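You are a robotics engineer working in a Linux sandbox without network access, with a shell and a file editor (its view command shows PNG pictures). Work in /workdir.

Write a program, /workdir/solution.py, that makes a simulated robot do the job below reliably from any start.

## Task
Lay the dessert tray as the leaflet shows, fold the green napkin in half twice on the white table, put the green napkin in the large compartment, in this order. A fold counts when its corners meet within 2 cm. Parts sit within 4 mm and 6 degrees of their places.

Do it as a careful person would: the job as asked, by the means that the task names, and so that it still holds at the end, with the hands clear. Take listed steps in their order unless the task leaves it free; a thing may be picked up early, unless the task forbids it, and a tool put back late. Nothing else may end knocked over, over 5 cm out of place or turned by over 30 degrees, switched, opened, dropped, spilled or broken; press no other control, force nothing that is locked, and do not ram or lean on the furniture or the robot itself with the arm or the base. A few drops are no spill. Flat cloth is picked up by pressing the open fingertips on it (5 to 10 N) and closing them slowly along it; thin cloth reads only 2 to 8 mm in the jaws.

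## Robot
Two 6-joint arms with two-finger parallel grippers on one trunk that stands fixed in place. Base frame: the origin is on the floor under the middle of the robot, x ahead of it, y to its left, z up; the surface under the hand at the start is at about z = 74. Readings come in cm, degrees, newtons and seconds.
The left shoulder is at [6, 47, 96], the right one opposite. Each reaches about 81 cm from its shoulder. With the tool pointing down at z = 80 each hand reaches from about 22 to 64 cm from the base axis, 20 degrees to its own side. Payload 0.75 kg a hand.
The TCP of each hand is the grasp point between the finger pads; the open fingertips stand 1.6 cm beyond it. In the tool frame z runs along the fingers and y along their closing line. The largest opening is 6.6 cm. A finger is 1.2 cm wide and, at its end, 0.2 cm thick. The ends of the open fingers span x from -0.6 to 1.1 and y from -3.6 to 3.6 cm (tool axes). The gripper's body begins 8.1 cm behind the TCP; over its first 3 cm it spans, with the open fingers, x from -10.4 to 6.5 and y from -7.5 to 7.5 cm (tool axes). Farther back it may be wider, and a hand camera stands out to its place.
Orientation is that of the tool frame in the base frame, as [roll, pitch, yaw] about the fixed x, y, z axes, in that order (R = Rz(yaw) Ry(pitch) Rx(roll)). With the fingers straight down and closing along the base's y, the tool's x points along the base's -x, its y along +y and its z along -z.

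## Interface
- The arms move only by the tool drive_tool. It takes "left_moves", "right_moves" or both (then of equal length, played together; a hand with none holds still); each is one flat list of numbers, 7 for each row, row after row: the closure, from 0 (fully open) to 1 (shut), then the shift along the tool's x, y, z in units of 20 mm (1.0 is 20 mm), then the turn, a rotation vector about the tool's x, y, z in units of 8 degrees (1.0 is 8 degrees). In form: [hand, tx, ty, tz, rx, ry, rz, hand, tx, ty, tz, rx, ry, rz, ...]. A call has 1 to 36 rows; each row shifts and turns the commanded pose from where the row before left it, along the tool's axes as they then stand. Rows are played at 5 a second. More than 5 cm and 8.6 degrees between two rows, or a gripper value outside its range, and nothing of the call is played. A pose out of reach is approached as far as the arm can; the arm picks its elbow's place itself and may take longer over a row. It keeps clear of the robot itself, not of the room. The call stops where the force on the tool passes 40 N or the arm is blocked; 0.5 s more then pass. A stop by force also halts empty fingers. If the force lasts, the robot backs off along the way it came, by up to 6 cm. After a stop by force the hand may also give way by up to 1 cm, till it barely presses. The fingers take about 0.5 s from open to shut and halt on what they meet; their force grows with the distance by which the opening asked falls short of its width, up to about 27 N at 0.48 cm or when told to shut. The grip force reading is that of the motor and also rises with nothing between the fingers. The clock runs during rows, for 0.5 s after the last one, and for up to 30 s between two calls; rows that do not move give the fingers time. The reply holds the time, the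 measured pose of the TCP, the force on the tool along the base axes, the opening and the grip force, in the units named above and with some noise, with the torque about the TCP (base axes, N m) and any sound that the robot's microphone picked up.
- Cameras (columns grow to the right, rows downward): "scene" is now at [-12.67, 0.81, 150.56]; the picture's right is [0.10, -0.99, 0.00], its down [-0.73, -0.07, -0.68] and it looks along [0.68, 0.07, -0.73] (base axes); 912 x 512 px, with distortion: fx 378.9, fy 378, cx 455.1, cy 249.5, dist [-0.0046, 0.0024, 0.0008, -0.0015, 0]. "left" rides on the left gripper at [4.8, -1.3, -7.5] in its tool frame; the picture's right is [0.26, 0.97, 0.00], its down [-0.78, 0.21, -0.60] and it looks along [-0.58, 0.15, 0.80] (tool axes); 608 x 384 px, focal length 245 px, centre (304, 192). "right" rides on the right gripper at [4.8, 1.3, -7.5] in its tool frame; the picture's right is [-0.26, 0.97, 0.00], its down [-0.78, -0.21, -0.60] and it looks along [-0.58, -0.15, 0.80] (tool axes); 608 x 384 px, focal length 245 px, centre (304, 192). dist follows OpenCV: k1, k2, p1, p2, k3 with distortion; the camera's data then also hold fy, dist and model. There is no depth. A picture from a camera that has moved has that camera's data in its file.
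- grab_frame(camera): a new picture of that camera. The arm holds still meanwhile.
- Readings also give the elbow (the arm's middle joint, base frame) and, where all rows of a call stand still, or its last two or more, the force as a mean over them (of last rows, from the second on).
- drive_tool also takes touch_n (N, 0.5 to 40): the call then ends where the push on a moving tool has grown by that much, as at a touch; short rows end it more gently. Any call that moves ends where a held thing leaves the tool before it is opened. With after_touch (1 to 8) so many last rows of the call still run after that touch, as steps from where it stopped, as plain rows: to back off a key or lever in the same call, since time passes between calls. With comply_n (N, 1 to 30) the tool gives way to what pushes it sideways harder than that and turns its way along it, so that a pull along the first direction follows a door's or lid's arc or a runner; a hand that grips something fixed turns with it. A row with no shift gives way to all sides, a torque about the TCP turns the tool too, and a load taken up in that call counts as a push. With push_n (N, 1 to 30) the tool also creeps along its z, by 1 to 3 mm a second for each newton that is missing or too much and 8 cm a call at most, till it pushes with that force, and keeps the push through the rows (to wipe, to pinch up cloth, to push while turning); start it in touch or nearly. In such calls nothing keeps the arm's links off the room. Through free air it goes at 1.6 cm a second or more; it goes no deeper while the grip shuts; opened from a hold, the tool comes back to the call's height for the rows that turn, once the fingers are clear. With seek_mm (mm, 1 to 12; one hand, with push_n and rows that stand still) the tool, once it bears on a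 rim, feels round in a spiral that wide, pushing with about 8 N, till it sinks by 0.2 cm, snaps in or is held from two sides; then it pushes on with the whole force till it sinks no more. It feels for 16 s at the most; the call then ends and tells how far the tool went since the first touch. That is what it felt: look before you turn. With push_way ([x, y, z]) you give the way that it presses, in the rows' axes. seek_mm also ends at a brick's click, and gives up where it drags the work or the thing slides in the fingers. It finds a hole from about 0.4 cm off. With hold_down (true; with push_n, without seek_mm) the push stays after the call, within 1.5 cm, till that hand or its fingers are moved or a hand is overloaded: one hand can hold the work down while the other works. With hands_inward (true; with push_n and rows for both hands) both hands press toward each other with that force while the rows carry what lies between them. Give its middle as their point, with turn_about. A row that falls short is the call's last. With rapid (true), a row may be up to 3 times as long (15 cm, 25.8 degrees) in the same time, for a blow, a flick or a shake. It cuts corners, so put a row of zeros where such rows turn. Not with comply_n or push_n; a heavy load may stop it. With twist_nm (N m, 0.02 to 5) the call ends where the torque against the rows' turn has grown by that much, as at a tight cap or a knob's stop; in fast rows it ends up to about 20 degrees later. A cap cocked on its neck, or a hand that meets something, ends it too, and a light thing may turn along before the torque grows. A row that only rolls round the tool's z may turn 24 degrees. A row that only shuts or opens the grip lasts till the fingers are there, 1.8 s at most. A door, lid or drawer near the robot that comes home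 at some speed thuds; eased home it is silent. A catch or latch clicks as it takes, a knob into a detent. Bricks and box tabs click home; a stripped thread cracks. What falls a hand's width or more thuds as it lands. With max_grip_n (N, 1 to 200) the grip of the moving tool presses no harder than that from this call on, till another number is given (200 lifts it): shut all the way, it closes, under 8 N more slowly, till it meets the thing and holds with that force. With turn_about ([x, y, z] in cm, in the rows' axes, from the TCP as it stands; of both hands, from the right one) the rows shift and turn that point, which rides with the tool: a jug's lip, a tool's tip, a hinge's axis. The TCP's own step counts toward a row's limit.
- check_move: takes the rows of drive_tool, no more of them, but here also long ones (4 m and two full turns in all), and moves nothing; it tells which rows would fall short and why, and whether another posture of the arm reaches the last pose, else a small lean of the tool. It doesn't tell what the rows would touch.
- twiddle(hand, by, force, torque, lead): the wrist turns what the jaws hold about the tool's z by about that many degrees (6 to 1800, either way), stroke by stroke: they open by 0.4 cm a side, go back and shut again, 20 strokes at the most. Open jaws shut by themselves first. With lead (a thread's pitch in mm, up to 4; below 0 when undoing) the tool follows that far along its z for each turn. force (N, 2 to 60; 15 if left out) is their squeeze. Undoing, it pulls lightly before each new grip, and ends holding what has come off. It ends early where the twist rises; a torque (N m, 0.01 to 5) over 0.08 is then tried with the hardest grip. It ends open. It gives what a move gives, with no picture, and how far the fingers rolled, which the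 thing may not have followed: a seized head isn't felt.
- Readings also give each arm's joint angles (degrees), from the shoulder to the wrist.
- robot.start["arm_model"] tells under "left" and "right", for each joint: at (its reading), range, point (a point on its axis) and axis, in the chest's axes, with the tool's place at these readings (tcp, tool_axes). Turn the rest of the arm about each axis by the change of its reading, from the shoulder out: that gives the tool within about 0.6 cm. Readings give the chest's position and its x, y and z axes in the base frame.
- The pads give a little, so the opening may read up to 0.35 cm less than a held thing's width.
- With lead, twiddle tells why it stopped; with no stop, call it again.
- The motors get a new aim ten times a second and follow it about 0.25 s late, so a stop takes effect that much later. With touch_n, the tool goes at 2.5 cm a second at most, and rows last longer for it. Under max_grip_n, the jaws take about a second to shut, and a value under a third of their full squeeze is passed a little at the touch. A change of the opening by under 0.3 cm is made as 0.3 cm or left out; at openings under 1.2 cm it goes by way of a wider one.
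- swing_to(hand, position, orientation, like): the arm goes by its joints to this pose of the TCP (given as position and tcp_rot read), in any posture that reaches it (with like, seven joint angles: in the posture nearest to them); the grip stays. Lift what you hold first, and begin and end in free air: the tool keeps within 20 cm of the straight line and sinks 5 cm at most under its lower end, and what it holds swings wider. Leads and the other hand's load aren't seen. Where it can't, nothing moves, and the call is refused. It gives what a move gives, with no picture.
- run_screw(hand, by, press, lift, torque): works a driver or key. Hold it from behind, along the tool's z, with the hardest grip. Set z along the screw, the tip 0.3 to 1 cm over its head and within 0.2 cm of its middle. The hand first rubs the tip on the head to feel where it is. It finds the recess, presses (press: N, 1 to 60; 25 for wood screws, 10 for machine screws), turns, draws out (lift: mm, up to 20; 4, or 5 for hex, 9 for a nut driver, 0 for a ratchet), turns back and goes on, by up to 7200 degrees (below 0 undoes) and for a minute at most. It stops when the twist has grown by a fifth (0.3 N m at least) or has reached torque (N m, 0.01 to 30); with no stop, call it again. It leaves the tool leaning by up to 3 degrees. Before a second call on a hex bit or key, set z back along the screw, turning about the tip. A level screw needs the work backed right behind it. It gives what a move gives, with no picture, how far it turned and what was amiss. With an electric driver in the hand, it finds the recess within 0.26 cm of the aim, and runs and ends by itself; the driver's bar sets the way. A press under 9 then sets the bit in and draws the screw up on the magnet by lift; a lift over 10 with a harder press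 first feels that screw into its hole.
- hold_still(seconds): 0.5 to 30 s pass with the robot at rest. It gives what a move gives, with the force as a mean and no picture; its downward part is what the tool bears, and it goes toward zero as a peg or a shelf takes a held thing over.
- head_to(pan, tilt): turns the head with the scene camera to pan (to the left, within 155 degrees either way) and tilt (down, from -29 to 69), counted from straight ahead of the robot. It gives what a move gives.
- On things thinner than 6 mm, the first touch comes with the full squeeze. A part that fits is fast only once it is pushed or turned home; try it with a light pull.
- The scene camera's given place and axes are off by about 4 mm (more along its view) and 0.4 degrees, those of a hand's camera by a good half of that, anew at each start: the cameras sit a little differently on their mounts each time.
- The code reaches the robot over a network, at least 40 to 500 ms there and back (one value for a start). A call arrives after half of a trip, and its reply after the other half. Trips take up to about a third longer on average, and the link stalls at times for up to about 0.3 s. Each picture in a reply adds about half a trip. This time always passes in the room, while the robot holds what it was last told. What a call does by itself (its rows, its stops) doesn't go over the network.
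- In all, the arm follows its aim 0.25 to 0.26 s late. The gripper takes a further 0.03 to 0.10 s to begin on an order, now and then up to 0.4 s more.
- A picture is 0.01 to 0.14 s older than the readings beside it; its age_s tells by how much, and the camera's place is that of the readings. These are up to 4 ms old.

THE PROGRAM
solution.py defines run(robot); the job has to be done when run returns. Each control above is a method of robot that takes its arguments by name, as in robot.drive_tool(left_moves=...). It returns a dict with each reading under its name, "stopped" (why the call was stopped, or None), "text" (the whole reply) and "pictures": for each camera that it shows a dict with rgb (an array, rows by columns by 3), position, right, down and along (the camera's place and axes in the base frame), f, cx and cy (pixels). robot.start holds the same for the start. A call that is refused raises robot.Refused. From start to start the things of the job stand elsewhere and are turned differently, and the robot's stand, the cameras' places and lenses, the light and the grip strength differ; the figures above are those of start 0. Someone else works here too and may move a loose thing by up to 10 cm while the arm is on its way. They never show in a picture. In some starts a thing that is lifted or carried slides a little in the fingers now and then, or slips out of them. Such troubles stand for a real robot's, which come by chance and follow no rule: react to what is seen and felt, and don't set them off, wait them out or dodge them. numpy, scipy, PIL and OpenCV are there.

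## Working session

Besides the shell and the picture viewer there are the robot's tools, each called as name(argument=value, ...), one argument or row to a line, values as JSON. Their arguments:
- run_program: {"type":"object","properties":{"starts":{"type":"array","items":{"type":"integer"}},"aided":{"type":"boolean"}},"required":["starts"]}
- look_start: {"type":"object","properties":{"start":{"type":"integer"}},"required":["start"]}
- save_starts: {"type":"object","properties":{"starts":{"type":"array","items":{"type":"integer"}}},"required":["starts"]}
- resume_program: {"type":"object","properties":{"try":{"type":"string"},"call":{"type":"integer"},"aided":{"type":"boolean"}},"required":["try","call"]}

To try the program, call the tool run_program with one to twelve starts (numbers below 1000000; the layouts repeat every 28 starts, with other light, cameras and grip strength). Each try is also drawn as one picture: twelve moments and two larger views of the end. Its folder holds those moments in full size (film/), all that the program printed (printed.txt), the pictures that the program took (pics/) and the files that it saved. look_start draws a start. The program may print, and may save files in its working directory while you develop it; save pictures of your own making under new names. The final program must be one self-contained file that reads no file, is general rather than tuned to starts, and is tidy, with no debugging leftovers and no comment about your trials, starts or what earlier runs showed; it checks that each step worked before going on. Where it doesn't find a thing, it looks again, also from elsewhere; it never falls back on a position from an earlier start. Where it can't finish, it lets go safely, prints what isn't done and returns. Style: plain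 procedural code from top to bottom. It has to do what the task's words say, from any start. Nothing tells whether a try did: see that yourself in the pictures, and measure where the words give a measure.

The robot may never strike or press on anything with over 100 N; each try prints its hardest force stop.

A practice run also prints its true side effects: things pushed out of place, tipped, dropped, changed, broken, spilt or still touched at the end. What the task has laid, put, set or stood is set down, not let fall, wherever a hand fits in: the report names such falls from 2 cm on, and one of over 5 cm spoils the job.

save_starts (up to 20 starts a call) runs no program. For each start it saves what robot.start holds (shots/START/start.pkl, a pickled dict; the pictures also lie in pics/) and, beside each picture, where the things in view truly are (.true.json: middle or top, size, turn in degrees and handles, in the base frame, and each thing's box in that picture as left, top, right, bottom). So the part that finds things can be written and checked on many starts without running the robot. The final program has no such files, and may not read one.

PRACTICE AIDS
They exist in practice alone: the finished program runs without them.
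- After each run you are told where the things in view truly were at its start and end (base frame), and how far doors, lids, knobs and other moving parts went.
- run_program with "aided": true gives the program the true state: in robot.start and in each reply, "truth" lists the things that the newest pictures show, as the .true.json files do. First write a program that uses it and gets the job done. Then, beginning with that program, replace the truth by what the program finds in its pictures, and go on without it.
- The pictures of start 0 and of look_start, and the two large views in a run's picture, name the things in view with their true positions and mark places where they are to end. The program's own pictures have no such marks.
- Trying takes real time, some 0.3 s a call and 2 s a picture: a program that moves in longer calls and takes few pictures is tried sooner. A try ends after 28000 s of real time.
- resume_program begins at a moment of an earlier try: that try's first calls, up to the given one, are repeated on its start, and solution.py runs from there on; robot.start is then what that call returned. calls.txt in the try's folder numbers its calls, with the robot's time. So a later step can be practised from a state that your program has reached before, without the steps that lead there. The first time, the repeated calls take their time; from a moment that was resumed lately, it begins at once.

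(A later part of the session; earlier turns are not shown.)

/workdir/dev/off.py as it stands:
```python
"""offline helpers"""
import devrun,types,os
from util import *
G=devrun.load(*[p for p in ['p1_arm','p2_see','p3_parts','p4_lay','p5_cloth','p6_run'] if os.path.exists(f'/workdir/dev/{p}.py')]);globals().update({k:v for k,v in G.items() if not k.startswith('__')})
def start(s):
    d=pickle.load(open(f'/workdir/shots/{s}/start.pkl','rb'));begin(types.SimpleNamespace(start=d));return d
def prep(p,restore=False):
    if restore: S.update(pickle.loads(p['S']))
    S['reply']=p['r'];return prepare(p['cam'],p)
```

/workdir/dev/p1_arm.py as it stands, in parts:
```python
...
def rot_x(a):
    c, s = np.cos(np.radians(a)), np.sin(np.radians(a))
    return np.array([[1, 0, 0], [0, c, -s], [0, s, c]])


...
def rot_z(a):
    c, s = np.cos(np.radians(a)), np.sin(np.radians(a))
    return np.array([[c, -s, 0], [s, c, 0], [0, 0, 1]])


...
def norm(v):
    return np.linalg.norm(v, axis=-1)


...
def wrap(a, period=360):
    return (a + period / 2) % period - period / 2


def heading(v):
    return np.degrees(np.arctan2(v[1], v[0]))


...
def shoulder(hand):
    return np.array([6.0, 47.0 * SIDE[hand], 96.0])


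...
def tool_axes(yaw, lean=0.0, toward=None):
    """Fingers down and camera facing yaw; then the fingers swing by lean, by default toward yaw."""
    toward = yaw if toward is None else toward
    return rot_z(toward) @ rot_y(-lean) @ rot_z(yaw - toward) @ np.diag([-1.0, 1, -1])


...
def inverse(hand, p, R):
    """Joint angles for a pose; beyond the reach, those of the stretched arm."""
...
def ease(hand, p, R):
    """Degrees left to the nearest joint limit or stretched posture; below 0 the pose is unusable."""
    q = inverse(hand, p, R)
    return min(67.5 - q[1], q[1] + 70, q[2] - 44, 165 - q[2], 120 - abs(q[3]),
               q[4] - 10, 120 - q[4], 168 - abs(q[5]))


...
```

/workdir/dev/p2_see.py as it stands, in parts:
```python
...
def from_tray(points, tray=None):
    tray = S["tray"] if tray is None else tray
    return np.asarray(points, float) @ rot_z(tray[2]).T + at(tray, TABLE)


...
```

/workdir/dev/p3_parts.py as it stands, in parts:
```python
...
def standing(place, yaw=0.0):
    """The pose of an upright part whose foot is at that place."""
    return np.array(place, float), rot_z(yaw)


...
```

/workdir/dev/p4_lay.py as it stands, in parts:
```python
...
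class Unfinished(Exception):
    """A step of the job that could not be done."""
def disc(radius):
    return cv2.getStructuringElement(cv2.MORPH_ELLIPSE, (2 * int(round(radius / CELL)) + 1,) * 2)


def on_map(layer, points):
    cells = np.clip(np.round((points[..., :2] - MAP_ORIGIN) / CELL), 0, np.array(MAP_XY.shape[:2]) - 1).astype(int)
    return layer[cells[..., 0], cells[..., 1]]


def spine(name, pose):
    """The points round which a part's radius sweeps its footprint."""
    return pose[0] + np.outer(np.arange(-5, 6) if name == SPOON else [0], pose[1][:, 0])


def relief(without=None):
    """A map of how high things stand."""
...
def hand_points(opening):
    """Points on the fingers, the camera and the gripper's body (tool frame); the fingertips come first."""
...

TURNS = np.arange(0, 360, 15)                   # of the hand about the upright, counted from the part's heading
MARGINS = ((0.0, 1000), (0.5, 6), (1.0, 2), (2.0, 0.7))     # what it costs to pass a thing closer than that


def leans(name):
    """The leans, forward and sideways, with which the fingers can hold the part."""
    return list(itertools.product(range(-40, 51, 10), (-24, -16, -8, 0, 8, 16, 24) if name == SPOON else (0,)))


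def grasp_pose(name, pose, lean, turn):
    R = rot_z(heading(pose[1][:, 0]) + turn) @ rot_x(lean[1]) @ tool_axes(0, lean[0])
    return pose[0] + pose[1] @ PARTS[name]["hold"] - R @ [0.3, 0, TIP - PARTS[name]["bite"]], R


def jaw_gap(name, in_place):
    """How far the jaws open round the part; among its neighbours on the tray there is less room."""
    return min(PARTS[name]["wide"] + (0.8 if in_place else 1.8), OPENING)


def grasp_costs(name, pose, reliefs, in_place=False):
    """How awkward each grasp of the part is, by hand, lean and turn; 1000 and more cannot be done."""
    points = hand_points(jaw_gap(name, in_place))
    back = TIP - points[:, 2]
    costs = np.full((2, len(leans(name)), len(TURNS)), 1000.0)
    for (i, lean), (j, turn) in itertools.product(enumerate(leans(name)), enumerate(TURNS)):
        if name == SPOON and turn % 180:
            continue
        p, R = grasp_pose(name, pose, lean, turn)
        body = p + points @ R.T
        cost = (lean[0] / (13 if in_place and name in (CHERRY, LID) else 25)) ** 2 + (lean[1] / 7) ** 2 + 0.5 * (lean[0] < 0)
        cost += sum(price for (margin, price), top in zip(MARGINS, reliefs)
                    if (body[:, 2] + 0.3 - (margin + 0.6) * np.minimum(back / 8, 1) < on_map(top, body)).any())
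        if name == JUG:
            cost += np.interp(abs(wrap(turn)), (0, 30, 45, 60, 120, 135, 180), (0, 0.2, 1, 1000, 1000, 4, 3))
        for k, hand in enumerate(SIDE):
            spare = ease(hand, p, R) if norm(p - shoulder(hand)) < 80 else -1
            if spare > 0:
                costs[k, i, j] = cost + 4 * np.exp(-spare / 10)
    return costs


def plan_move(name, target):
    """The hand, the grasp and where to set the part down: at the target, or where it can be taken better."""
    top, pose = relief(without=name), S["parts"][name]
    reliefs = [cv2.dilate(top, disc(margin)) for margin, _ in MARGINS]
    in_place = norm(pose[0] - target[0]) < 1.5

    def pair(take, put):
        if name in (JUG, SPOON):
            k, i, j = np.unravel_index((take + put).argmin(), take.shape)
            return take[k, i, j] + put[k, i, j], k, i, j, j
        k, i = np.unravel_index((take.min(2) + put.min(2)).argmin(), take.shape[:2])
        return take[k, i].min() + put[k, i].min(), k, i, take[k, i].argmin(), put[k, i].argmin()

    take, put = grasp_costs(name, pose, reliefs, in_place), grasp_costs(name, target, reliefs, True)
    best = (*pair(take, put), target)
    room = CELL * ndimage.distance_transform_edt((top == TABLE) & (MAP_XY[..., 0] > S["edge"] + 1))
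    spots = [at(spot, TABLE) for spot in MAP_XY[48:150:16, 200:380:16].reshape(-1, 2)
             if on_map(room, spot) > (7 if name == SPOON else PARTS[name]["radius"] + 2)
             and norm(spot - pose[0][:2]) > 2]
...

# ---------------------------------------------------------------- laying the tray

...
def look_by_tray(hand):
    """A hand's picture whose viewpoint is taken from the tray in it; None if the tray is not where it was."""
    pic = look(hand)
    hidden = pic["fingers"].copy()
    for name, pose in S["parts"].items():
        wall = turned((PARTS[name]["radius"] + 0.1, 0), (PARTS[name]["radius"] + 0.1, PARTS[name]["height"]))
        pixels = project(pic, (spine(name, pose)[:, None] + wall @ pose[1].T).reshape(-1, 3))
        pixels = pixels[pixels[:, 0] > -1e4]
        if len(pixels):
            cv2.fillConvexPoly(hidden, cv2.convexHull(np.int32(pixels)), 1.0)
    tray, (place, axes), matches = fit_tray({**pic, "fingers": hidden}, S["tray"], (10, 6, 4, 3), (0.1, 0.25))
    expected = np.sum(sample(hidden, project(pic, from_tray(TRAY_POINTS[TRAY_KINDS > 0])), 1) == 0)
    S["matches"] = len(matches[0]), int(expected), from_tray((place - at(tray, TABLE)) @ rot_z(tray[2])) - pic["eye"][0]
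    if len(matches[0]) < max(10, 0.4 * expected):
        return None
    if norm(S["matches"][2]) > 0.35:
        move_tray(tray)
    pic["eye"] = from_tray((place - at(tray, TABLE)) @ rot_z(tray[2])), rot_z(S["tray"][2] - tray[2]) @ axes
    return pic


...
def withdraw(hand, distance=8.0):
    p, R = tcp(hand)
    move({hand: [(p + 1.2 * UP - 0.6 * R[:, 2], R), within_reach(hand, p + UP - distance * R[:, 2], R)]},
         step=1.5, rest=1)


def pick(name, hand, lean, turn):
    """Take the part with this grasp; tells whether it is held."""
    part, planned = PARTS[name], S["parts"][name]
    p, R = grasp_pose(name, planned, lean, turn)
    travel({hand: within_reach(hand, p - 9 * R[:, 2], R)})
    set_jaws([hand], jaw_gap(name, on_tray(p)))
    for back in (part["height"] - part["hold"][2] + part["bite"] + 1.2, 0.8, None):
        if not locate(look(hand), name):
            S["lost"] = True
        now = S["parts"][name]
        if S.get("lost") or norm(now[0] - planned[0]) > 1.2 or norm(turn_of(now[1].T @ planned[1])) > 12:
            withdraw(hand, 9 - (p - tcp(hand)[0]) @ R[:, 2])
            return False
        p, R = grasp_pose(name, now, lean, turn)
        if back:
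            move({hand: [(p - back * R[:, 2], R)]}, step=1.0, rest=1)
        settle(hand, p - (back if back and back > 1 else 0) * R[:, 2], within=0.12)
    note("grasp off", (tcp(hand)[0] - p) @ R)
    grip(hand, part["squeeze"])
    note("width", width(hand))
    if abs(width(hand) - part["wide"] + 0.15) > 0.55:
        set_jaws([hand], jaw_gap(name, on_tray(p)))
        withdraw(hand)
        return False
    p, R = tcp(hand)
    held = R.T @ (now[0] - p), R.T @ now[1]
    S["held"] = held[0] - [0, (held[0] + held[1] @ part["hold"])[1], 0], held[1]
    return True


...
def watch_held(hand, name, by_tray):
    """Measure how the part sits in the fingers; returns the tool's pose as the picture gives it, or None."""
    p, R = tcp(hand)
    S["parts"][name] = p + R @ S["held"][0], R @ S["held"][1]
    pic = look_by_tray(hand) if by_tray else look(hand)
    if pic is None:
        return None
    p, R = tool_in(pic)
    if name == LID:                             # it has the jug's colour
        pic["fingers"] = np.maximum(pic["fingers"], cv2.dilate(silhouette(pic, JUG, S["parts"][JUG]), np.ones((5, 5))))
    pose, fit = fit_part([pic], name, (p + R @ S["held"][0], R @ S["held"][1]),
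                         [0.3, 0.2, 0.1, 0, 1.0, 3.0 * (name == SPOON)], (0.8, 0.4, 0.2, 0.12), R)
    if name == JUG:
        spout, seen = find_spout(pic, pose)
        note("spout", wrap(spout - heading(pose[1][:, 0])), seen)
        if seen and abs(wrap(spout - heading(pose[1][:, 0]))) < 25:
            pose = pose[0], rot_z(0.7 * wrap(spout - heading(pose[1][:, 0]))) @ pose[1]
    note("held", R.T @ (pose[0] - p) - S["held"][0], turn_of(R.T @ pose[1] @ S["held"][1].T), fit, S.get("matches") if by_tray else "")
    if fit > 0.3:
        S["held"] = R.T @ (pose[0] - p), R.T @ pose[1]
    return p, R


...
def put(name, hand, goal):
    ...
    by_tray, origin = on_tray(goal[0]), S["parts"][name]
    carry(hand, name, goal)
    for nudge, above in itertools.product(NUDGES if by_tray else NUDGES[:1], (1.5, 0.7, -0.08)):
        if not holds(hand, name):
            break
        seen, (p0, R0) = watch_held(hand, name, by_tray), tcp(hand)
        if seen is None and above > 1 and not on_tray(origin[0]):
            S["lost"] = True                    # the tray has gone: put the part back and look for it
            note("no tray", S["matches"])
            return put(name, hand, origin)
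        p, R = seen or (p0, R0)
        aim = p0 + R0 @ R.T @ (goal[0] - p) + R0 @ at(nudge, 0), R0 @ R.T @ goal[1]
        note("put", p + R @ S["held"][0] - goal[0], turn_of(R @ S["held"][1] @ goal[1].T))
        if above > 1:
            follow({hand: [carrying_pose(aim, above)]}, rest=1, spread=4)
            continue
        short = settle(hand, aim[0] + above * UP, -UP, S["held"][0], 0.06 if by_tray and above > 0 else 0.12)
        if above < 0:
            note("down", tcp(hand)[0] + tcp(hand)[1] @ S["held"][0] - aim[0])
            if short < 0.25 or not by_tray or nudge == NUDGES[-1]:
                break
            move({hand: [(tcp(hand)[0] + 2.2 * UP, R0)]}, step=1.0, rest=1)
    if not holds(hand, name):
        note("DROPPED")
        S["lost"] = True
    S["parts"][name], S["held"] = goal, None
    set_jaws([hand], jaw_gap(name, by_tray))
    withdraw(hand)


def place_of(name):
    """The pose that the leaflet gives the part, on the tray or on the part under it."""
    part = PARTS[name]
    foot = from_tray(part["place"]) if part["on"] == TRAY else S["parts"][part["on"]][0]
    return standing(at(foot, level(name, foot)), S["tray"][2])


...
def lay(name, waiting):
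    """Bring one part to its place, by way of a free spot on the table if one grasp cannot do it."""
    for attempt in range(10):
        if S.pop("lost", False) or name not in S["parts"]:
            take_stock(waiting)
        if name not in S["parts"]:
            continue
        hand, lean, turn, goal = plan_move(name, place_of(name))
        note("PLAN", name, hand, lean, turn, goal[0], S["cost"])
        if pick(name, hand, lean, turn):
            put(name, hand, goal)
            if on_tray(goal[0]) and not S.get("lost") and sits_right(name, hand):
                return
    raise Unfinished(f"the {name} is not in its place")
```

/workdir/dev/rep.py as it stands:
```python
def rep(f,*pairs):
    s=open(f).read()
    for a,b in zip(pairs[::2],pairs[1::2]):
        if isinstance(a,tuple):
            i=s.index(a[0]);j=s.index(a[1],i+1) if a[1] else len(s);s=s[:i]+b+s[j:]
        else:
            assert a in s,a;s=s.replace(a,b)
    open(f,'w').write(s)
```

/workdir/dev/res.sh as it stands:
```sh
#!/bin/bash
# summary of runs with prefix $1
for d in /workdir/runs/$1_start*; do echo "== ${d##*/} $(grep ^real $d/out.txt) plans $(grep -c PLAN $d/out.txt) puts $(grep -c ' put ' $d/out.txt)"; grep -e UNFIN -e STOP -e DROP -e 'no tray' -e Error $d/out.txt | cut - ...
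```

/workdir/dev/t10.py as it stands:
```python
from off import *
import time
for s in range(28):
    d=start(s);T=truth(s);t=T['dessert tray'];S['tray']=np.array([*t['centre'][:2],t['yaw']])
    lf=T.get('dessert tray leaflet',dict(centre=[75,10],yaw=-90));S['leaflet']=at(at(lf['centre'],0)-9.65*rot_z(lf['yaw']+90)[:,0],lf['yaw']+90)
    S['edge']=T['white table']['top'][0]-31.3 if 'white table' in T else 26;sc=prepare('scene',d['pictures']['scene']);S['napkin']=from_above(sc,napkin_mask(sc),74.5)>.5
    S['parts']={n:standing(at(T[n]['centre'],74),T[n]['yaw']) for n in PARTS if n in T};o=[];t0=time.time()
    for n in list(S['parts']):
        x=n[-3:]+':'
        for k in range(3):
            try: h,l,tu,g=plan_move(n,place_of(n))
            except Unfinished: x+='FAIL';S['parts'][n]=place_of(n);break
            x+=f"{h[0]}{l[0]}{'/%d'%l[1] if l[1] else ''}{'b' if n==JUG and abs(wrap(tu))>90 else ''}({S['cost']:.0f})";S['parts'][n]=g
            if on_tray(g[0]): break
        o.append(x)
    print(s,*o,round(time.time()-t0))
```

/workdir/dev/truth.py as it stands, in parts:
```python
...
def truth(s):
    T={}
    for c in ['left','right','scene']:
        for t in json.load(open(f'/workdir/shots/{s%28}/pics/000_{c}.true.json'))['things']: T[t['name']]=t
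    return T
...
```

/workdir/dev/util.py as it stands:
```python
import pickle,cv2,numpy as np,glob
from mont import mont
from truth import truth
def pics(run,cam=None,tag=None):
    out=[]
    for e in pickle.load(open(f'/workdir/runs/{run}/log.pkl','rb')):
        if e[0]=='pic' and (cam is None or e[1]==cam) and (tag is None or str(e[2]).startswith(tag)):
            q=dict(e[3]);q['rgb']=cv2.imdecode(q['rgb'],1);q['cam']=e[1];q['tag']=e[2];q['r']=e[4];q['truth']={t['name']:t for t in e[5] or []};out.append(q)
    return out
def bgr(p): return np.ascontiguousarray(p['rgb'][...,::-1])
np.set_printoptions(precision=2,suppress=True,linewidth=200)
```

```bash
cd /workdir/dev; cat > e.py <<'E'
from rep import rep
rep('p4_lay.py',
('TURNS = np.arange','def jaw_gap'),
'''TURNS = np.arange(0, 360, 15)                   # of the hand about the upright, counted from the part's heading
LEANS = (-40, -30, -20, -10, 0, 10, 20, 30, 40, 45, 50, 55, 60)
ROLLS = (0, -8, 8, -16, 16, -24, 24, -30, 30)   # of the spoon about its handle, to reach farther
MARGINS = ((0.0, 1000), (0.5, 6), (1.0, 2), (2.0, 0.7))     # what it costs to pass a thing closer than that


def rolled(pose, roll):
    """The pose tipped onto the edge of the spoon's handle."""
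    edge = np.array([0, -0.5 * np.sign(roll), 0])
    return pose[0] + pose[1] @ (edge - rot_x(roll) @ edge), pose[1] @ rot_x(roll)


def grasp_pose(name, pose, lean, turn):
    R = pose[1] @ tool_axes(turn, lean)
    return pose[0] + pose[1] @ PARTS[name]["hold"] - R @ [0.3, 0, TIP - PARTS[name]["bite"]], R


''',
('def grasp_costs','# ---------------------------------------------------------------- laying the tray'),
'''def grasp_costs(name, pose, reliefs, in_place=False):
    """How awkward each grasp of the part is, by hand, lean, turn and roll; 1000 and more cannot be done."""
    points = hand_points(jaw_gap(name, in_place))
    back = TIP - points[:, 2]
    costs = np.full((2, len(LEANS), len(TURNS), len(ROLLS) if name == SPOON else 1), 1000.0)
    for i, j, r in np.ndindex(costs.shape[1:]):
        lean, turn = LEANS[i], TURNS[j]
        if name == SPOON and turn % 180:
            continue
        p, R = grasp_pose(name, rolled(pose, ROLLS[r]), lean, turn)
        body = p + points @ R.T
        cost = (lean / (13 if in_place and name in (CHERRY, LID) else 25)) ** 2 + 0.5 * (lean < 0)
        cost += (ROLLS[r] / (12 if in_place else 6)) ** 2
        cost += sum(price for (margin, price), top in zip(MARGINS, reliefs)
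                    if (body[:, 2] + 0.3 - (margin + 0.6) * np.minimum(back / 8, 1) < on_map(top, body)).any())
        if name == JUG:
            cost += np.interp(abs(wrap(turn)), (0, 30, 45, 60, 120, 135, 180), (0, 0.2, 1, 1000, 1000, 4, 3))
        for k, hand in enumerate(SIDE):
            spare = ease(hand, p, R) if norm(p - shoulder(hand)) < 82 else -1
            if spare > 0:
                costs[k, i, j, r] = cost + 4 * np.exp(-spare / 10)
    return costs


def plan_move(name, target):
    """The hand, the grasp and where to set the part down: at the target, or where it can be taken better."""
    top, pose = relief(without=name), S["parts"][name]
    reliefs = [cv2.dilate(top, disc(margin)) for margin, _ in MARGINS]
    in_place = norm(pose[0] - target[0]) < 1.5

    def pair(take, put, goal):
        """The cheapest way from one of the grasps take to one of the grasps put, with the same hand and lean."""
        costs = take.min(3)[..., None] + put.min(3)[..., None, :]
        if name in (JUG, SPOON):
            costs = costs + 1000 * (1 - np.eye(len(TURNS)))
        k, i, j, end = np.unravel_index(costs.argmin(), costs.shape)
        goal = rolled((goal[0], goal[1] @ rot_z(TURNS[end] - TURNS[j])), ROLLS[put[k, i, end].argmin()])
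        return costs.min(), list(SIDE)[k], (LEANS[i], TURNS[j], ROLLS[take[k, i, j].argmin()]), goal

    take, put = grasp_costs(name, pose, reliefs, in_place), grasp_costs(name, target, reliefs, True)
    best = pair(take, put, target)
    room = CELL * ndimage.distance_transform_edt((top == TABLE) & (MAP_XY[..., 0] > S["edge"] + 1))
    spots = [at(spot, TABLE) for spot in MAP_XY[48:150:16, 200:380:16].reshape(-1, 2)
             if on_map(room, spot) > (7 if name == SPOON else PARTS[name]["radius"] + 2)
             and norm(spot - pose[0][:2]) > 2]
    for spot in sorted(spots, key=lambda spot: norm(spot[:2] - [32, -4]))[:12] if best[0] > 5 else []:
        there = grasp_costs(name, standing(spot - at(PARTS[name]["hold"], 0)), reliefs)
        for shift, yaw in enumerate(TURNS if name in (JUG, SPOON) else [0]):
            stop, costs = standing(spot - at(rot_z(yaw) @ PARTS[name]["hold"], 0), yaw), np.roll(there, -shift, 2)
            (first, *plan), second = pair(take, costs, stop), pair(costs, put, target)[0]
            if first + second + 5 < best[0] and on_map(room, spine(name, stop)).min() > 2.5:
                best = (first + second + 5, *plan)
    note("cost", best[0])
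    if best[0] >= 1000:
        raise Unfinished(f"no hand can bring the {name} to its place")
    return best[1:]


''',
'''    S["matches"] = len(matches[0]), int(expected), from_tray((place - at(tray, TABLE)) @ rot_z(tray[2])) - pic["eye"][0]
''','''    place = (place - at(tray, TABLE)) @ rot_z(tray[2])
    note("matches", len(matches[0]), int(expected), from_tray(place) - pic["eye"][0])
''',
'norm(S["matches"][2]) > 0.35','norm(from_tray(place) - pic["eye"][0]) > 0.35',
'pic["eye"] = from_tray((place - at(tray, TABLE)) @ rot_z(tray[2])), ','pic["eye"] = from_tray(place), ',
', fit, S.get("matches") if by_tray else "")',', fit)',
'note("no tray", S["matches"])','note("no tray")',
'def pick(name, hand, lean, turn):','def pick(name, hand, lean, turn, roll):',
'grasp_pose(name, planned, lean, turn)','grasp_pose(name, rolled(planned, roll), lean, turn)',
'grasp_pose(name, now, lean, turn)','grasp_pose(name, rolled(now, roll), lean, turn)',
'''    p, R = tcp(hand)
    held = R.T @ (now[0] - p)''','''    (p, R), now = tcp(hand), rolled(now, roll)
    held = R.T @ (now[0] - p)''',
'''hand, lean, turn, goal = plan_move(name, place_of(name))
        note("PLAN", name, hand, lean, turn, goal[0], S["cost"])
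        if pick(name, hand, lean, turn):''','''hand, grasp, goal = plan_move(name, place_of(name))
        note("PLAN", name, hand, grasp, goal[0])
        if pick(name, hand, *grasp):''',
'S["parts"][name], S["held"] = goal, None','S["parts"][name], S["held"] = standing(goal[0], heading(goal[1][:, 0])), None')
rep('t10.py','import time','import time\nC=[];G["note"]=lambda *a:C.append(a[1])','h,l,tu,g=plan_move','h,(l0,tu,l1),g=plan_move',"x+=f\"{h[0]}","l=l0,l1;g=standing(g[0],heading(g[1][:,0]));x+=f\"{h[0]}","S['cost']","C[-1]")
E
python e.py; python t10.py
```

```text
0 ass:r30(5) rry:r10(5) jug:r0(3) lid:r20(6) ron:r40(8) oon:r-20/-8(9) 4
1 ass:r20(2) rry:r30(11) jug:r0(1) lid:r20(7) ron:r0(4) oon:r0(4) 3
2 ass:r0(1) rry:r0(3) jug:r0(1) lid:r10(2) ron:r20(4) oon:r0(3) 1
3 ass:r0(0) rry:r40(17)r0(3) jug:r0(3) lid:r0(1) ron:r20(7) oon:r0(5) 3
4 ass:r30(4) rry:l30(16)r10(6) jug:FAIL lid:FAIL ron:r30(5) oon:r10(5) 7
5 ass:r10(2) rry:r20(7) jug:l20(16)r20(8) lid:l0(10)r20(4) ron:r30(14) oon:FAIL 7
6 ass:l30(10)r10(1) rry:l30(17)r0(3) jug:r0(1) lid:r10(2) ron:r20(4) oon:r0(3) 4
7 ass:r40(8) rry:l20(11)r0(4) jug:l-30(20)r10(2) lid:r40(23)r0(0) ron:l40(15)r0(1) oon:r30/8(11) 7
8 ass:r40(7) rry:r40(16)r0(3) jug:r10(2) lid:r0(1) ron:r20(3) oon:r10(4) 3
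9 ass:r45(9) rry:r10(5) jug:l20(10)r0(0) lid:r0(1) ron:r20(4) oon:r-10(5) 4
10 ass:l30(10)r0(0) rry:r0(4) jug:r0(2) lid:r20(4) ron:r50(23) oon:l0(11)r0(4) 4
11 ass:r20(2) rry:l10(10)r0(3) jug:r0(0) lid:l20(8)r0(0) ron:r30(7) oon:r-20(8) 5
12 ass:r10(1) rry:r0(3) jug:r0(1) lid:r10(3) ron:r20(4) oon:r0(6) 2
13 ass:r20(3) rry:r10(5) jug:r-20(7) lid:r30(8) ron:r40(9) oon:r0(3) 4
14 ass:r0(1) rry:r20(7) jug:r0(0) lid:r0(1) ron:r0(1) oon:r0(4) 2
15 ass:l20(9)r10(2) rry:l40(19)r10(4) jug:l10(9)r0(2) lid:r30(11) ron:r30(5) oon:r20(3) 6
16 ass:r10(1) rry:r0(4) jug:r-30(6) lid:r0(1) ron:r10(2) oon:r0(2) 2
17 ass:r40(7) rry:l30(15)r0(3) jug:r20(9)r0(0) lid:l10(8)r0(1) ron:l10(8)r0(1) oon:r10(4) 6
18 ass:r20(2) rry:l10(11)r10(4) jug:r0(1) lid:r20(6) ron:r30(6) oon:r10(5) 4
19 ass:r40(8) rry:r40(20)r0(3) jug:r-10(4) lid:r10(2) ron:r30(5) oon:r0(1) 4
20 ass:r20(4) rry:r0(4) jug:l0(7)r0(1) lid:r20(6) ron:r0(1) oon:l10(11)r20(3) 5
21 ass:r0(0) rry:r0(4) jug:r0(1) lid:r0(0) ron:r-30(6) oon:r10(4) 2
22 ass:r0(1) rry:r30(11) jug:r20(9)r0(1) lid:r30(10) ron:r0(1) oon:r0(4) 6
23 ass:r10(2) rry:r10(5) jug:r-30(8) lid:r-20(8) ron:r30(15) oon:FAIL 7
24 ass:r40(7) rry:r0(4) jug:r0(1) lid:r20(4) ron:r30(6) oon:r0/8(9) 6
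25 ass:r20(2) rry:r30(16) jug:l10(9)r0(2) lid:l30(12)r0(1) ron:r0(1) oon:r20(15)r0(7) 10
26 ass:r20(3) rry:r-20(10) jug:r0(0) lid:r0(1) ron:r10(2) oon:r0(4) 4
27 ass:r0(0) rry:r30(11) jug:r0(1) lid:r-20(7) ron:r45(12) oon:r10/8(6) 6
```

```bash
cd /workdir/dev; cat > t13.py <<'E'
from off import *
for s in (5,23):
    d=start(s);T=truth(s);t=T['dessert tray'];S['tray']=np.array([*t['centre'][:2],t['yaw']])
    lf=T.get('dessert tray leaflet',dict(centre=[75,10],yaw=-90));S['leaflet']=at(at(lf['centre'],0)-9.65*rot_z(lf['yaw']+90)[:,0],lf['yaw']+90)
    S['napkin']=np.zeros(MAP_XY.shape[:2],bool);S['parts']={}
    for n in PARTS: S['parts'][n]=place_of(n)
    top=relief(SPOON);g=place_of(SPOON);res=[]
    cells=np.dstack([MAP_XY,top])[(top>77)&(norm(MAP_XY-g[0][:2])<25)]
    for hu in (-5,-2.2,0):
      PARTS[SPOON]['hold']=(hu,0,.55)
      for tu in (0,180):
        for l1 in range(-32,33,4):
          for l0 in range(-50,61,10):
            p,R=grasp_pose(SPOON,rolled(g,l1),l0,tu);q=inverse('right',p,R)
            if q[2]>34 and q[1]<70:
                b=p+hand_points(2.0)@R.T
                dd=np.hypot(norm(b[:,None,:2]-cells[:,:2]),np.maximum(b[:,None,2]-cells[:,2],0)).min(1)
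                low=(b[:,2]-on_map(top,b))
                res.append((round(dd.min(),1),hu,tu,l0,l1,q.round(),hand_points(2.0)[dd.argmin()],round(low.min(),2),round(low[12:].min(),2)))
    for r in sorted(res,key=lambda r:-r[0])[:14]: print(s,*r)
E
python t13.py
```

```text
5 0.2 -5 180 -50 -16 [-5. 69. 47. 60. 57. 61.] [ 2.43 -3.3  -4.4 ] -1.76 -1.76
5 0.1 -5 0 60 -32 [  -6.   68.   57.   81.   56. -152.] [-1.51  3.14 -2.9 ] -5.55 -5.55
5 0.1 -5 0 -10 -28 [ 16.  67.  40. -28.  57. -44.] [ 2.65  3.3  -6.4 ] -3.13 -3.13
5 0.1 -5 0 0 -28 [ 13.  60.  53. -19.  44. -51.] [ 2.43  3.3  -4.4 ] -4.55 -4.55
5 0.1 -5 0 40 -28 [  -1.   59.   65.   62.   37. -132.] [-2.15  3.3  -6.4 ] -3.3 -3.3
5 0.1 -5 0 0 -24 [ 13.  63.  46. -14.  51. -55.] [ 2.01  3.14 -2.9 ] -3.02 -3.02
5 0.1 -5 0 10 -24 [  9.  59.  54.  -0.  41. -68.] [ 2.43  3.3  -4.4 ] -2.5 -2.5
5 0.1 -5 0 40 -24 [  -1.   60.   60.   56.   41. -123.] [-1.51  3.14 -2.9 ] -3.02 -3.02
5 0.1 -5 0 50 -24 [  -4.   64.   57.   67.   50. -133.] [-1.93  3.3  -4.4 ] -3.48 -3.48
5 0.1 -5 0 0 -20 [ 12.  67.  36. -10.  59. -59.] [ 2.65  3.3  -6.4 ] -2.93 -2.93
5 0.1 -5 0 30 -20 [   2.   60.   56.   36.   42. -101.] [ 0.25  3.14 -2.9 ] -2.37 -2.37
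5 0.1 -5 0 40 -20 [  -1.   62.   55.   51.   46. -116.] [-1.51  3.14 -2.9 ] -2.75 -2.75
5 0.1 -5 0 10 -16 [  8.  66.  38.   4.  57. -70.] [ 2.01  3.14 -2.9 ] -2.71 -2.71
5 0.1 -5 0 40 -16 [  -2.   65.   50.   48.   51. -109.] [ 0.25  3.3  -4.4 ] -3.55 -3.55
23 0.1 -5 0 -10 -32 [  7.  60.  56. -30.  40. -51.] [-2.15  3.3  -6.4 ] -4.63 -4.63
23 0.1 -5 0 0 -32 [  4.  57.  61. -14.  31. -66.] [ 0.25  3.3  -4.4 ] -4.78 -4.78
23 0.1 -5 0 10 -32 [ -0.  56.  64.  10.  28. -91.] [ 2.01  3.14 -2.9 ] -4.15 -4.15
23 0.1 -5 0 20 -32 [  -4.   57.   64.   35.   31. -115.] [ 2.43  3.3  -4.4 ] -4.04 -4.04
23 0.1 -5 0 30 -32 [  -8.   59.   61.   51.   38. -132.] [ 0.25  3.3  -4.4 ] -4.38 -4.38
23 0.1 -5 0 40 -32 [ -11.   64.   55.   60.   49. -140.] [-1.09  2.49 -1.4 ] -4.54 -4.54
23 0.1 -5 0 -20 -28 [ 10.  68.  38. -34.  58. -51.] [-1.93  3.3  -4.4 ] -2.18 -2.18
23 0.1 -5 0 40 -28 [ -11.   66.   50.   55.   52. -132.] [-1.93  1.   -4.4 ] -3.3 -3.3
23 0.1 -5 0 -10 -24 [  6.  66.  41. -20.  55. -62.] [ 2.65  3.3  -6.4 ] -2.76 -2.76
23 0.1 -5 0 20 -24 [  -4.   61.   52.   26.   44. -104.] [ 2.01  3.14 -2.9 ] -3.31 -3.31
23 0.1 -5 0 0 -20 [  3.  66.  39.  -5.  56. -75.] [ 2.01  3.14 -2.9 ] -2.93 -2.93
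23 0.1 -5 0 10 -20 [ -1.  64.  43.   9.  52. -87.] [ 0.25  3.14 -2.9 ] -2.22 -2.22
23 0.1 -5 0 30 -20 [  -8.   67.   42.   36.   56. -110.] [-1.93  3.3  -4.4 ] -2.37 -2.37
23 0.1 -5 180 -40 -32 [-11.  65.  54.  60.  49.  40.] [ 2.01 -3.14 -2.9 ] -4.6 -4.6
```

```bash
cd /workdir/dev; ls ../runs/008_start5 ../runs/008_start5/film; cat ../runs/008_start5/printed.txt | tail -20; tail -20 ../runs/008_start5/out.txt
```

```text
../runs/008_start5:
calls.txt
film
film.png
log.pkl
out.txt
pics
printed.txt
solution.py

../runs/008_start5/film:
00_0s.png
01_36s.png
02_71s.png
03_110s.png
04_159s.png
05_204s.png
06_271s.png
07_319s.png
08_425s.png
09_500s.png
10_555s.png
11_559s.png
273 locate jug lid [ 0.23 -0.76  0.01] 0.24
275 PLAN jug lid right (30, 0) 330 [ 66.01 -29.08  78.8 ] 9.89
278 locate jug lid [-0.31 -0.46 -0.  ] 0.43
281 locate jug lid [0.17 0.05 0.  ] 0.38
284 locate jug lid [ 1.11 -0.11 -0.03] 0.34
287 PLAN jug lid right (-20, 0) 225 [ 66.01 -29.08  78.8 ] 15.25
290 locate jug lid [-1.59  0.49  0.02] 0.48
290 PLAN jug lid right (30, 0) 330 [ 66.01 -29.08  78.8 ] 9.12
293 locate jug lid [ 0.61 -0.49 -0.01] 0.39
299 locate jug lid [-0.24 -0.41  0.01] 0.29
UNFINISHED the jug lid is not in its place
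UNFINISHED no hand can bring the macaron to its place
UNFINISHED no hand can bring the small spoon to its place
RESULT ass 1,0
RESULT rry 2,-0
RESULT jug 8,-9 y16 TILT 80
RESULT lid 63,8 TILT 128
RESULT ron 69,336
RESULT oon 200,538 y49
real 700
```

run_program(
  starts=[4,7,10,19,25,27],
  aided=true,
)

```text
start 4: the program ran to its end; ended at 705 s after 491 calls; force stops 0; side effects: none; picture: runs/010_start4/film.png
truly, at the start (base frame, cm): dessert tray middle [52.4, -30.1, 75.0], turned 178.0 degrees; mousse glass middle [46.7, 3.4, 77.2], turned 30.0 degrees; cherry middle [56.5, 7.9, 75.0], turned -48.0 degrees; cream jug middle [63.8, -3.2, 76.5], turned -75.0 degrees; jug lid middle [65.8, 10.7, 75.3], turned -36.0 degrees; macaron middle [37.2, 9.6, 75.0], turned 84.0 degrees; small spoon middle [38.9, -1.7, 74.5], turned -95.0 degrees; green napkin middle [58.4, 29.5, 76.5], its own corners [[62.8, 28.7, 74.0], [59.6, 20.1, 74.7], [55.7, 26.5, 78.6], [56.0, 42.4, 74.1]], 18% lying open; white table top [62.5, 10.0, 74.0], turned -90.0 degrees; large compartment top [52.1, -37.4, 74.5], turned 178.0 degrees
truly, at the end (base frame, cm): dessert tray middle [52.4, -30.1, 75.0], turned 178.0 degrees; mousse glass middle [59.6, -21.9, 77.8], turned -16.0 degrees; cherry middle [59.7, -21.8, 81.1], turned -3.0 degrees; cream jug middle [64.2, 6.2, 76.5], turned -96.0 degrees; jug lid middle [64.2, 6.1, 80.0], turned -26.0 degrees; macaron middle [45.3, -21.5, 75.6], turned -7.0 degrees; small spoon middle [52.8, -15.1, 75.1], turned 177.0 degrees; green napkin middle [58.4, 29.5, 76.5], its own corners [[62.8, 28.7, 74.0], [59.6, 20.1, 74.7], [55.7, 26.5, 78.6], [56.0, 42.4, 74.1]], 18% lying open; white table top [62.5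, 10.0, 74.0], turned -90.0 degrees; large compartment top [52.2, -37.4, 74.5], turned 178.0 degrees

start 7: the program ran to its end; ended at 627 s after 482 calls; force stops 0; side effects: none; picture: runs/010_start7/film.png
truly, at the start (base frame, cm): dessert tray middle [51.2, -25.5, 75.0], turned -88.0 degrees; mousse glass middle [50.6, 7.5, 77.2], turned 64.0 degrees; cherry middle [52.6, 14.3, 75.0], turned 97.0 degrees; cream jug middle [61.4, 8.3, 76.5], turned -174.0 degrees; jug lid middle [63.9, -8.5, 75.3], turned -52.0 degrees; macaron middle [59.6, 1.9, 75.0], turned 95.0 degrees; small spoon middle [36.7, 11.4, 74.5], turned -82.0 degrees; green napkin middle [56.0, 28.9, 76.4], its own corners [[60.4, 26.1, 74.1], [52.6, 19.7, 74.3], [48.7, 28.0, 74.1], [64.1, 41.6, 74.1]], 22% lying open; white table top [62.5, 10.0, 74.0], turned -90.0 degrees; large compartment top [58.5, -25.3, 74.5], turned -88.0 degrees
truly, at the end (base frame, cm): dessert tray middle [51.2, -25.6, 75.0], turned -88.0 degrees; mousse glass middle [42.4, -18.9, 77.8], turned -24.0 degrees; cherry middle [42.4, -19.0, 81.1], turned 39.0 degrees; cream jug middle [42.7, -26.4, 77.1], turned -89.0 degrees; jug lid middle [42.8, -26.4, 80.1], turned 161.0 degrees; macaron middle [42.9, -33.3, 75.6], turned -98.0 degrees; small spoon middle [36.1, -25.9, 75.1], turned -86.0 degrees; green napkin middle [56.0, 28.9, 76.4], its own corners [[60.4, 26.1, 74.1], [52.6, 19.7, 74.3], [48.7, 28.0, 74.1], [64.1, 41.6, 74.1]], 22% lying open; white table top [62.5, 10.0, 74.0], turned -90.0 degrees; large compartment top [58.4, -25.3, 74.5], turned -88.0 degrees

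start 10: the program ran to its end; ended at 493 s after 364 calls; force stops 0; side effects: none; picture: runs/010_start10/film.png
truly, at the start (base frame, cm): dessert tray middle [57.2, -34.3, 75.0], turned -89.0 degrees; mousse glass middle [56.5, 5.0, 77.2], turned 41.0 degrees; cherry middle [50.6, -16.0, 75.0], turned -168.0 degrees; cream jug middle [48.7, -9.0, 76.5], turned -104.0 degrees; jug lid middle [44.6, 1.2, 75.3], turned -7.0 degrees; macaron middle [63.4, -6.7, 75.0], turned 66.0 degrees; small spoon middle [38.6, 8.5, 74.5], turned -178.0 degrees; green napkin middle [52.2, 31.4, 76.4], its own corners [[56.9, 28.7, 74.1], [53.4, 22.1, 75.4], [47.7, 31.3, 74.1], [56.6, 42.6, 74.1]], 20% lying open; white table top [57.5, 10.0, 74.0], turned -90.0 degrees; large compartment top [64.4, -34.2, 74.5], turned -89.0 degrees
truly, at the end (base frame, cm): dessert tray middle [57.2, -34.3, 75.0], turned -89.0 degrees; mousse glass middle [48.5, -27.5, 77.8], turned 117.0 degrees; cherry middle [48.5, -27.5, 81.1], turned -167.0 degrees; cream jug middle [48.7, -35.1, 77.1], turned -90.0 degrees; jug lid middle [48.7, -35.1, 80.1], turned -111.0 degrees; macaron middle [48.7, -41.9, 75.6], turned 112.0 degrees; small spoon middle [42.3, -34.7, 75.1], turned -89.0 degrees; green napkin middle [52.2, 31.4, 76.4], its own corners [[56.9, 28.7, 74.1], [53.4, 22.1, 75.4], [47.7, 31.3, 74.1], [56.6, 42.6, 74.1]], 20% lying open; white table top [57.5, 10.0, 74.0], turned -90.0 degrees; large compartment top [64.4, -34.2, 74.5], turned -89.0 degrees
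truly, parts that move: light switch rocker turns from -7 (shut) to 7 (open) degrees: 7 at the start, 7 to 7 on the way, 7 at the end

start 19: the program ran to its end; ended at 1027 s after 937 calls; force stops 0; side effects: none; picture: runs/010_start19/film.png
truly, at the start (base frame, cm): dessert tray middle [41.5, -35.6, 75.0], turned -178.0 degrees; mousse glass middle [53.6, 4.3, 77.2], turned 6.0 degrees; cherry middle [68.1, -14.9, 75.0], turned 120.0 degrees; cream jug middle [50.0, -7.3, 76.5], turned 169.0 degrees; jug lid middle [38.6, 1.8, 75.3], turned 149.0 degrees; macaron middle [45.0, 4.1, 75.0], turned -95.0 degrees; small spoon middle [33.4, -8.3, 74.5], turned -49.0 degrees; green napkin middle [44.3, 26.5, 76.3], its own corners [[51.0, 24.0, 74.1], [47.3, 16.7, 74.7], [36.5, 23.4, 74.1], [53.4, 37.9, 74.1]], 24% lying open; large compartment top [41.8, -42.8, 74.5], turned -178.0 degrees
truly, at the end (base frame, cm): dessert tray middle [42.0, -35.7, 75.0], turned -179.0 degrees; mousse glass middle [49.0, -27.1, 77.8], turned -75.0 degrees; cherry middle [49.6, -27.5, 81.1], turned 138.0 degrees; cream jug middle [41.4, -27.3, 77.1], turned -178.0 degrees; jug lid middle [41.3, -27.3, 80.1], turned 15.0 degrees; macaron middle [34.5, -27.4, 75.6], turned -163.0 degrees; small spoon middle [41.7, -20.6, 75.1], turned 179.0 degrees; green napkin middle [44.3, 26.5, 76.3], its own corners [[51.0, 24.0, 74.1], [47.3, 16.7, 74.7], [36.5, 23.4, 74.1], [53.4, 37.9, 74.1]], 24% lying open; white table top [57.5, 5.0, 74.0], turned -90.0 degrees; large compartment top [42.2, -43.0, 74.5], turned -179.0 degrees

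start 25: the program ran to its end; ended at 957 s after 731 calls; force stops 0; side effects: none; picture: runs/010_start25/film.png
truly, at the start (base frame, cm): dessert tray middle [53.8, -35.0, 75.0], turned 175.0 degrees; mousse glass middle [51.1, -9.5, 77.2], turned -16.0 degrees; cherry middle [62.8, -10.7, 75.0], turned 43.0 degrees; cream jug middle [43.3, 12.5, 76.5], turned -129.0 degrees; jug lid middle [60.8, 7.8, 75.3], turned 150.0 degrees; macaron middle [36.3, -21.7, 75.0], turned 152.0 degrees; small spoon middle [49.1, 1.7, 74.5], turned 40.0 degrees; green napkin middle [49.5, 24.7, 76.0], its own corners [[55.3, 25.7, 74.1], [54.3, 16.5, 75.0], [47.9, 17.8, 76.0], [47.9, 36.7, 74.1]], 22% lying open; white table top [62.5, 5.0, 74.0], turned -90.0 degrees; large compartment top [53.2, -42.2, 74.5], turned 175.0 degrees
truly, at the end (base frame, cm): dessert tray middle [53.8, -35.0, 75.0], turned 175.0 degrees; mousse glass middle [61.4, -27.1, 77.8], turned -35.0 degrees; cherry middle [61.5, -27.1, 81.1], turned 8.0 degrees; cream jug middle [53.9, -26.4, 77.1], turned 178.0 degrees; jug lid middle [53.9, -26.3, 80.1], turned 55.0 degrees; macaron middle [47.0, -25.9, 75.6], turned -93.0 degrees; small spoon middle [54.5, -19.9, 75.1], turned 174.0 degrees; green napkin middle [49.5, 24.7, 76.0], its own corners [[55.3, 25.7, 74.1], [54.3, 16.5, 75.0], [47.9, 17.8, 76.0], [47.9, 36.7, 74.1]], 22% lying open; white table top [62.5, 5.0, 74.0], turned -90.0 degrees; large compartment top [53.2, -42.2, 74.5], turned 175.0 degrees

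start 27: the program ran to its end; ended at 756 s after 664 calls; force stops 0; side effects: none; picture: runs/010_start27/film.png
truly, at the start (base frame, cm): dessert tray middle [48.1, -41.1, 75.0], turned -94.0 degrees; mousse glass middle [32.4, -10.1, 77.2], turned 9.0 degrees; cherry middle [53.5, -1.4, 75.0], turned 46.0 degrees; cream jug middle [45.7, -19.4, 76.5], turned 136.0 degrees; jug lid middle [61.3, -13.3, 75.3], turned -58.0 degrees; macaron middle [59.7, 0.7, 75.0], turned -162.0 degrees; small spoon middle [37.9, 5.8, 74.5], turned 12.0 degrees; green napkin middle [54.4, 22.0, 76.2], its own corners [[60.3, 20.1, 74.1], [53.7, 12.6, 74.4], [49.4, 17.0, 74.2], [60.0, 33.4, 74.1]], 22% lying open; white table top [57.5, 5.0, 74.0], turned -90.0 degrees; large compartment top [55.4, -41.5, 74.5], turned -94.0 degrees
truly, at the end (base frame, cm): dessert tray middle [48.1, -41.0, 75.0], turned -94.0 degrees; mousse glass middle [40.0, -33.5, 77.8], turned 111.0 degrees; cherry middle [40.2, -33.7, 81.1], turned -61.0 degrees; cream jug middle [39.2, -23.8, 76.5], turned 140.0 degrees; jug lid middle [39.3, -23.7, 79.5], turned -147.0 degrees; macaron middle [39.2, -47.9, 75.6], turned 104.0 degrees; small spoon middle [33.0, -40.4, 75.1], turned -92.0 degrees; green napkin middle [54.4, 22.0, 76.2], its own corners [[60.3, 20.1, 74.1], [53.7, 12.6, 74.4], [49.4, 17.0, 74.2], [60.0, 33.4, 74.1]], 22% lying open; white table top [57.5, 5.0, 74.0], turned -90.0 degrees; large compartment top [55.4, -41.5, 74.5], turned -94.0 degrees
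```

```bash
cd /workdir/dev; ./res.sh 010; grep -v -e matches ../runs/010_start4/out.txt | awk '/PLAN cream/{f=1} f' | cut -c1-130 | head -70
```

```text
== 010_start10 real 543 plans 9 puts 24
ass 0,-1|rry 0,-1|jug 2,0 y-1|lid 2,0|ron 1,-1|oon 1,1 y0|
== 010_start19 real 1362 plans 25 puts 90
179 no tray
UNFINISHED the mousse glass is not in its place
UNFINISHED the cream jug is not in its place
ass -1,0|rry -7,5|jug -0,1 y1|lid 1,1|ron -0,1|oon 0,-1 y-2|
== 010_start25 real 1108 plans 18 puts 60
UNFINISHED the small spoon is not in its place
ass 1,-0|rry 0,-0|jug 1,-1 y3|lid 2,-2|ron 2,0|oon 6,-1 y-1|
== 010_start27 real 886 plans 26 puts 48
UNFINISHED the cream jug is not in its place
UNFINISHED the jug lid is not in its place
ass 1,-1|rry 3,1|jug -170,-16 y-126|lid -171,-15|ron 1,1|oon 5,-1 y2|
== 010_start4 real 765 plans 19 puts 30
UNFINISHED no hand can bring the cream jug to its place
UNFINISHED the jug lid is not in its place
ass 1,1|rry -0,-0|jug -110,-282 y86|lid -110,-281 TILT 20|ron -0,2|oon 1,-0 y-1|
== 010_start7 real 690 plans 15 puts 33
ass -0,-0|rry 1,-0|jug 0,-0 y-1|lid 0,1|ron 0,-0|oon -2,-1 y2|
205 PLAN cream jug right (50, np.int64(30), 0) [47. -5. 74.]
208 locate cream jug [-0.59 -0.24 -0.01] 0.8
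208 spout -153.92 False
209 cost 21.66
209 PLAN cream jug right (50, np.int64(180), 0) [ 52.66 -21.12  74.6 ]
212 locate cream jug [-0.15  0.02  0.01] 0.83
212 spout -158.47 False
220 cost 1000.62
UNFINISHED no hand can bring the cream jug to its place
220 cost 20.25
220 PLAN jug lid left (40, np.int64(315), 0) [64.33  6.62 78.2 ]
223 locate jug lid [ 0.11 -0.1  -0.03] 0.87
227 locate jug lid [-0.23  0.17  0.07] 0.77
232 locate jug lid [-0.   -0.02 -0.03] 0.8
232 grasp off [-0.11  0.04 -0.  ]
234 width 1.38
239 held [0.33 0.07 0.03] [-0.   -0.02  0.  ] 0.52
239 put [-0.28  0.2   1.82] [0.28 0.4  0.57]
241 held [-0.4  -0.03 -0.01] [ 0.   -0.11 -0.  ] 0.69
241 put [ 0.34 -0.2   1.85] [-0.1 -0.1 -0.1]
251 held [0.39 0.05 0.02] [-0.   -0.14  0.  ] 0.48
251 put [-0.24  0.1   0.43] [ 0.15  0.91 -0.67]
258 down [ 0.15 -0.05  0.32]
260 cost 24.95
260 PLAN jug lid left (40, np.int64(315), 0) [64.33  6.62 78.2 ]
263 locate jug lid [0.21 0.04 0.01] 0.62
266 locate jug lid [0.   0.01 0.02] 0.59
271 locate jug lid [ 0.12 -0.04 -0.05] 0.45
271 grasp off [ 0.11 -0.04  0.01]
273 width 1.38
278 held [ 0.13  0.04 -0.02] [ 0.   -0.01 -0.  ] 0.71
278 put [-0.13  0.05  2.59] [ 0.02 -0.04 -0.3 ]
280 held [0.34 0.05 0.02] [ 0.    0.06 -0.  ] 0.53
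280 put [-0.06  0.17  1.26] [0.18 0.13 0.33]
285 held [ 0.04 -0.01  0.  ] [ 0.    0.07 -0.  ] 0.47
285 put [-0.03 -0.01  0.64] [-0.12  0.02  0.09]
290 down [-0.09  0.11  0.38]
292 cost 24.95
292 PLAN jug lid left (40, np.int64(315), 0) [64.33  6.62 78.2 ]
295 locate jug lid [0.08 0.07 0.01] 0.47
301 cost 25.0
301 PLAN jug lid left (40, np.int64(315), 0) [64.33  6.62 78.2 ]
307 cost 25.0
307 PLAN jug lid left (40, np.int64(315), 0) [64.33  6.62 78.2 ]
310 locate jug lid [-0.01  0.03  0.  ] 0.49
318 cost 24.95
318 PLAN jug lid left (40, np.int64(315), 0) [64.33  6.62 78.2 ]
321 locate jug lid [-0.02  0.    0.  ] 0.48
326 cost 24.93
326 PLAN jug lid left (40, np.int64(315), 0) [64.33  6.62 78.2 ]
329 locate jug lid [ 0.05 -0.03  0.  ] 0.47
334 cost 25.03
334 PLAN jug lid left (40, np.int64(315), 0) [64.33  6.62 78.2 ]
337 locate jug lid [-0.04  0.01 -0.01] 0.49
342 cost 24.95
342 PLAN jug lid left (40, np.int64(315), 0) [64.33  6.62 78.2 ]
348 cost 24.95
348 PLAN jug lid left (40, np.int64(315), 0) [64.33  6.62 78.2 ]
351 locate jug lid [ 0.01 -0.03  0.  ] 0.46
UNFINISHED the jug lid is not in its place
358 cost 5.11
358 PLAN macaron right (30, np.int64(60), 0) [ 45.76 -20.95  74.6 ]
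361 locate macaron [-0.23 -0.07  0.02] 0.71
367 locate macaron [-0.06 -0.02 -0.03] 0.85
373 locate macaron [ 0.05  0.07 -0.08] 0.96
373 grasp off [0.02 0.04 0.  ]
375 width 3.33
380 held [-0.04 -0.    0.03] [-0.    0.09 -0.  ] 0.94
380 put [ 0.02 -0.07  2.39] [ 0.29  0.1  -0.54]
382 held [-0.01 -0.    0.02] [ 0.    0.06 -0.  ] 0.85
```

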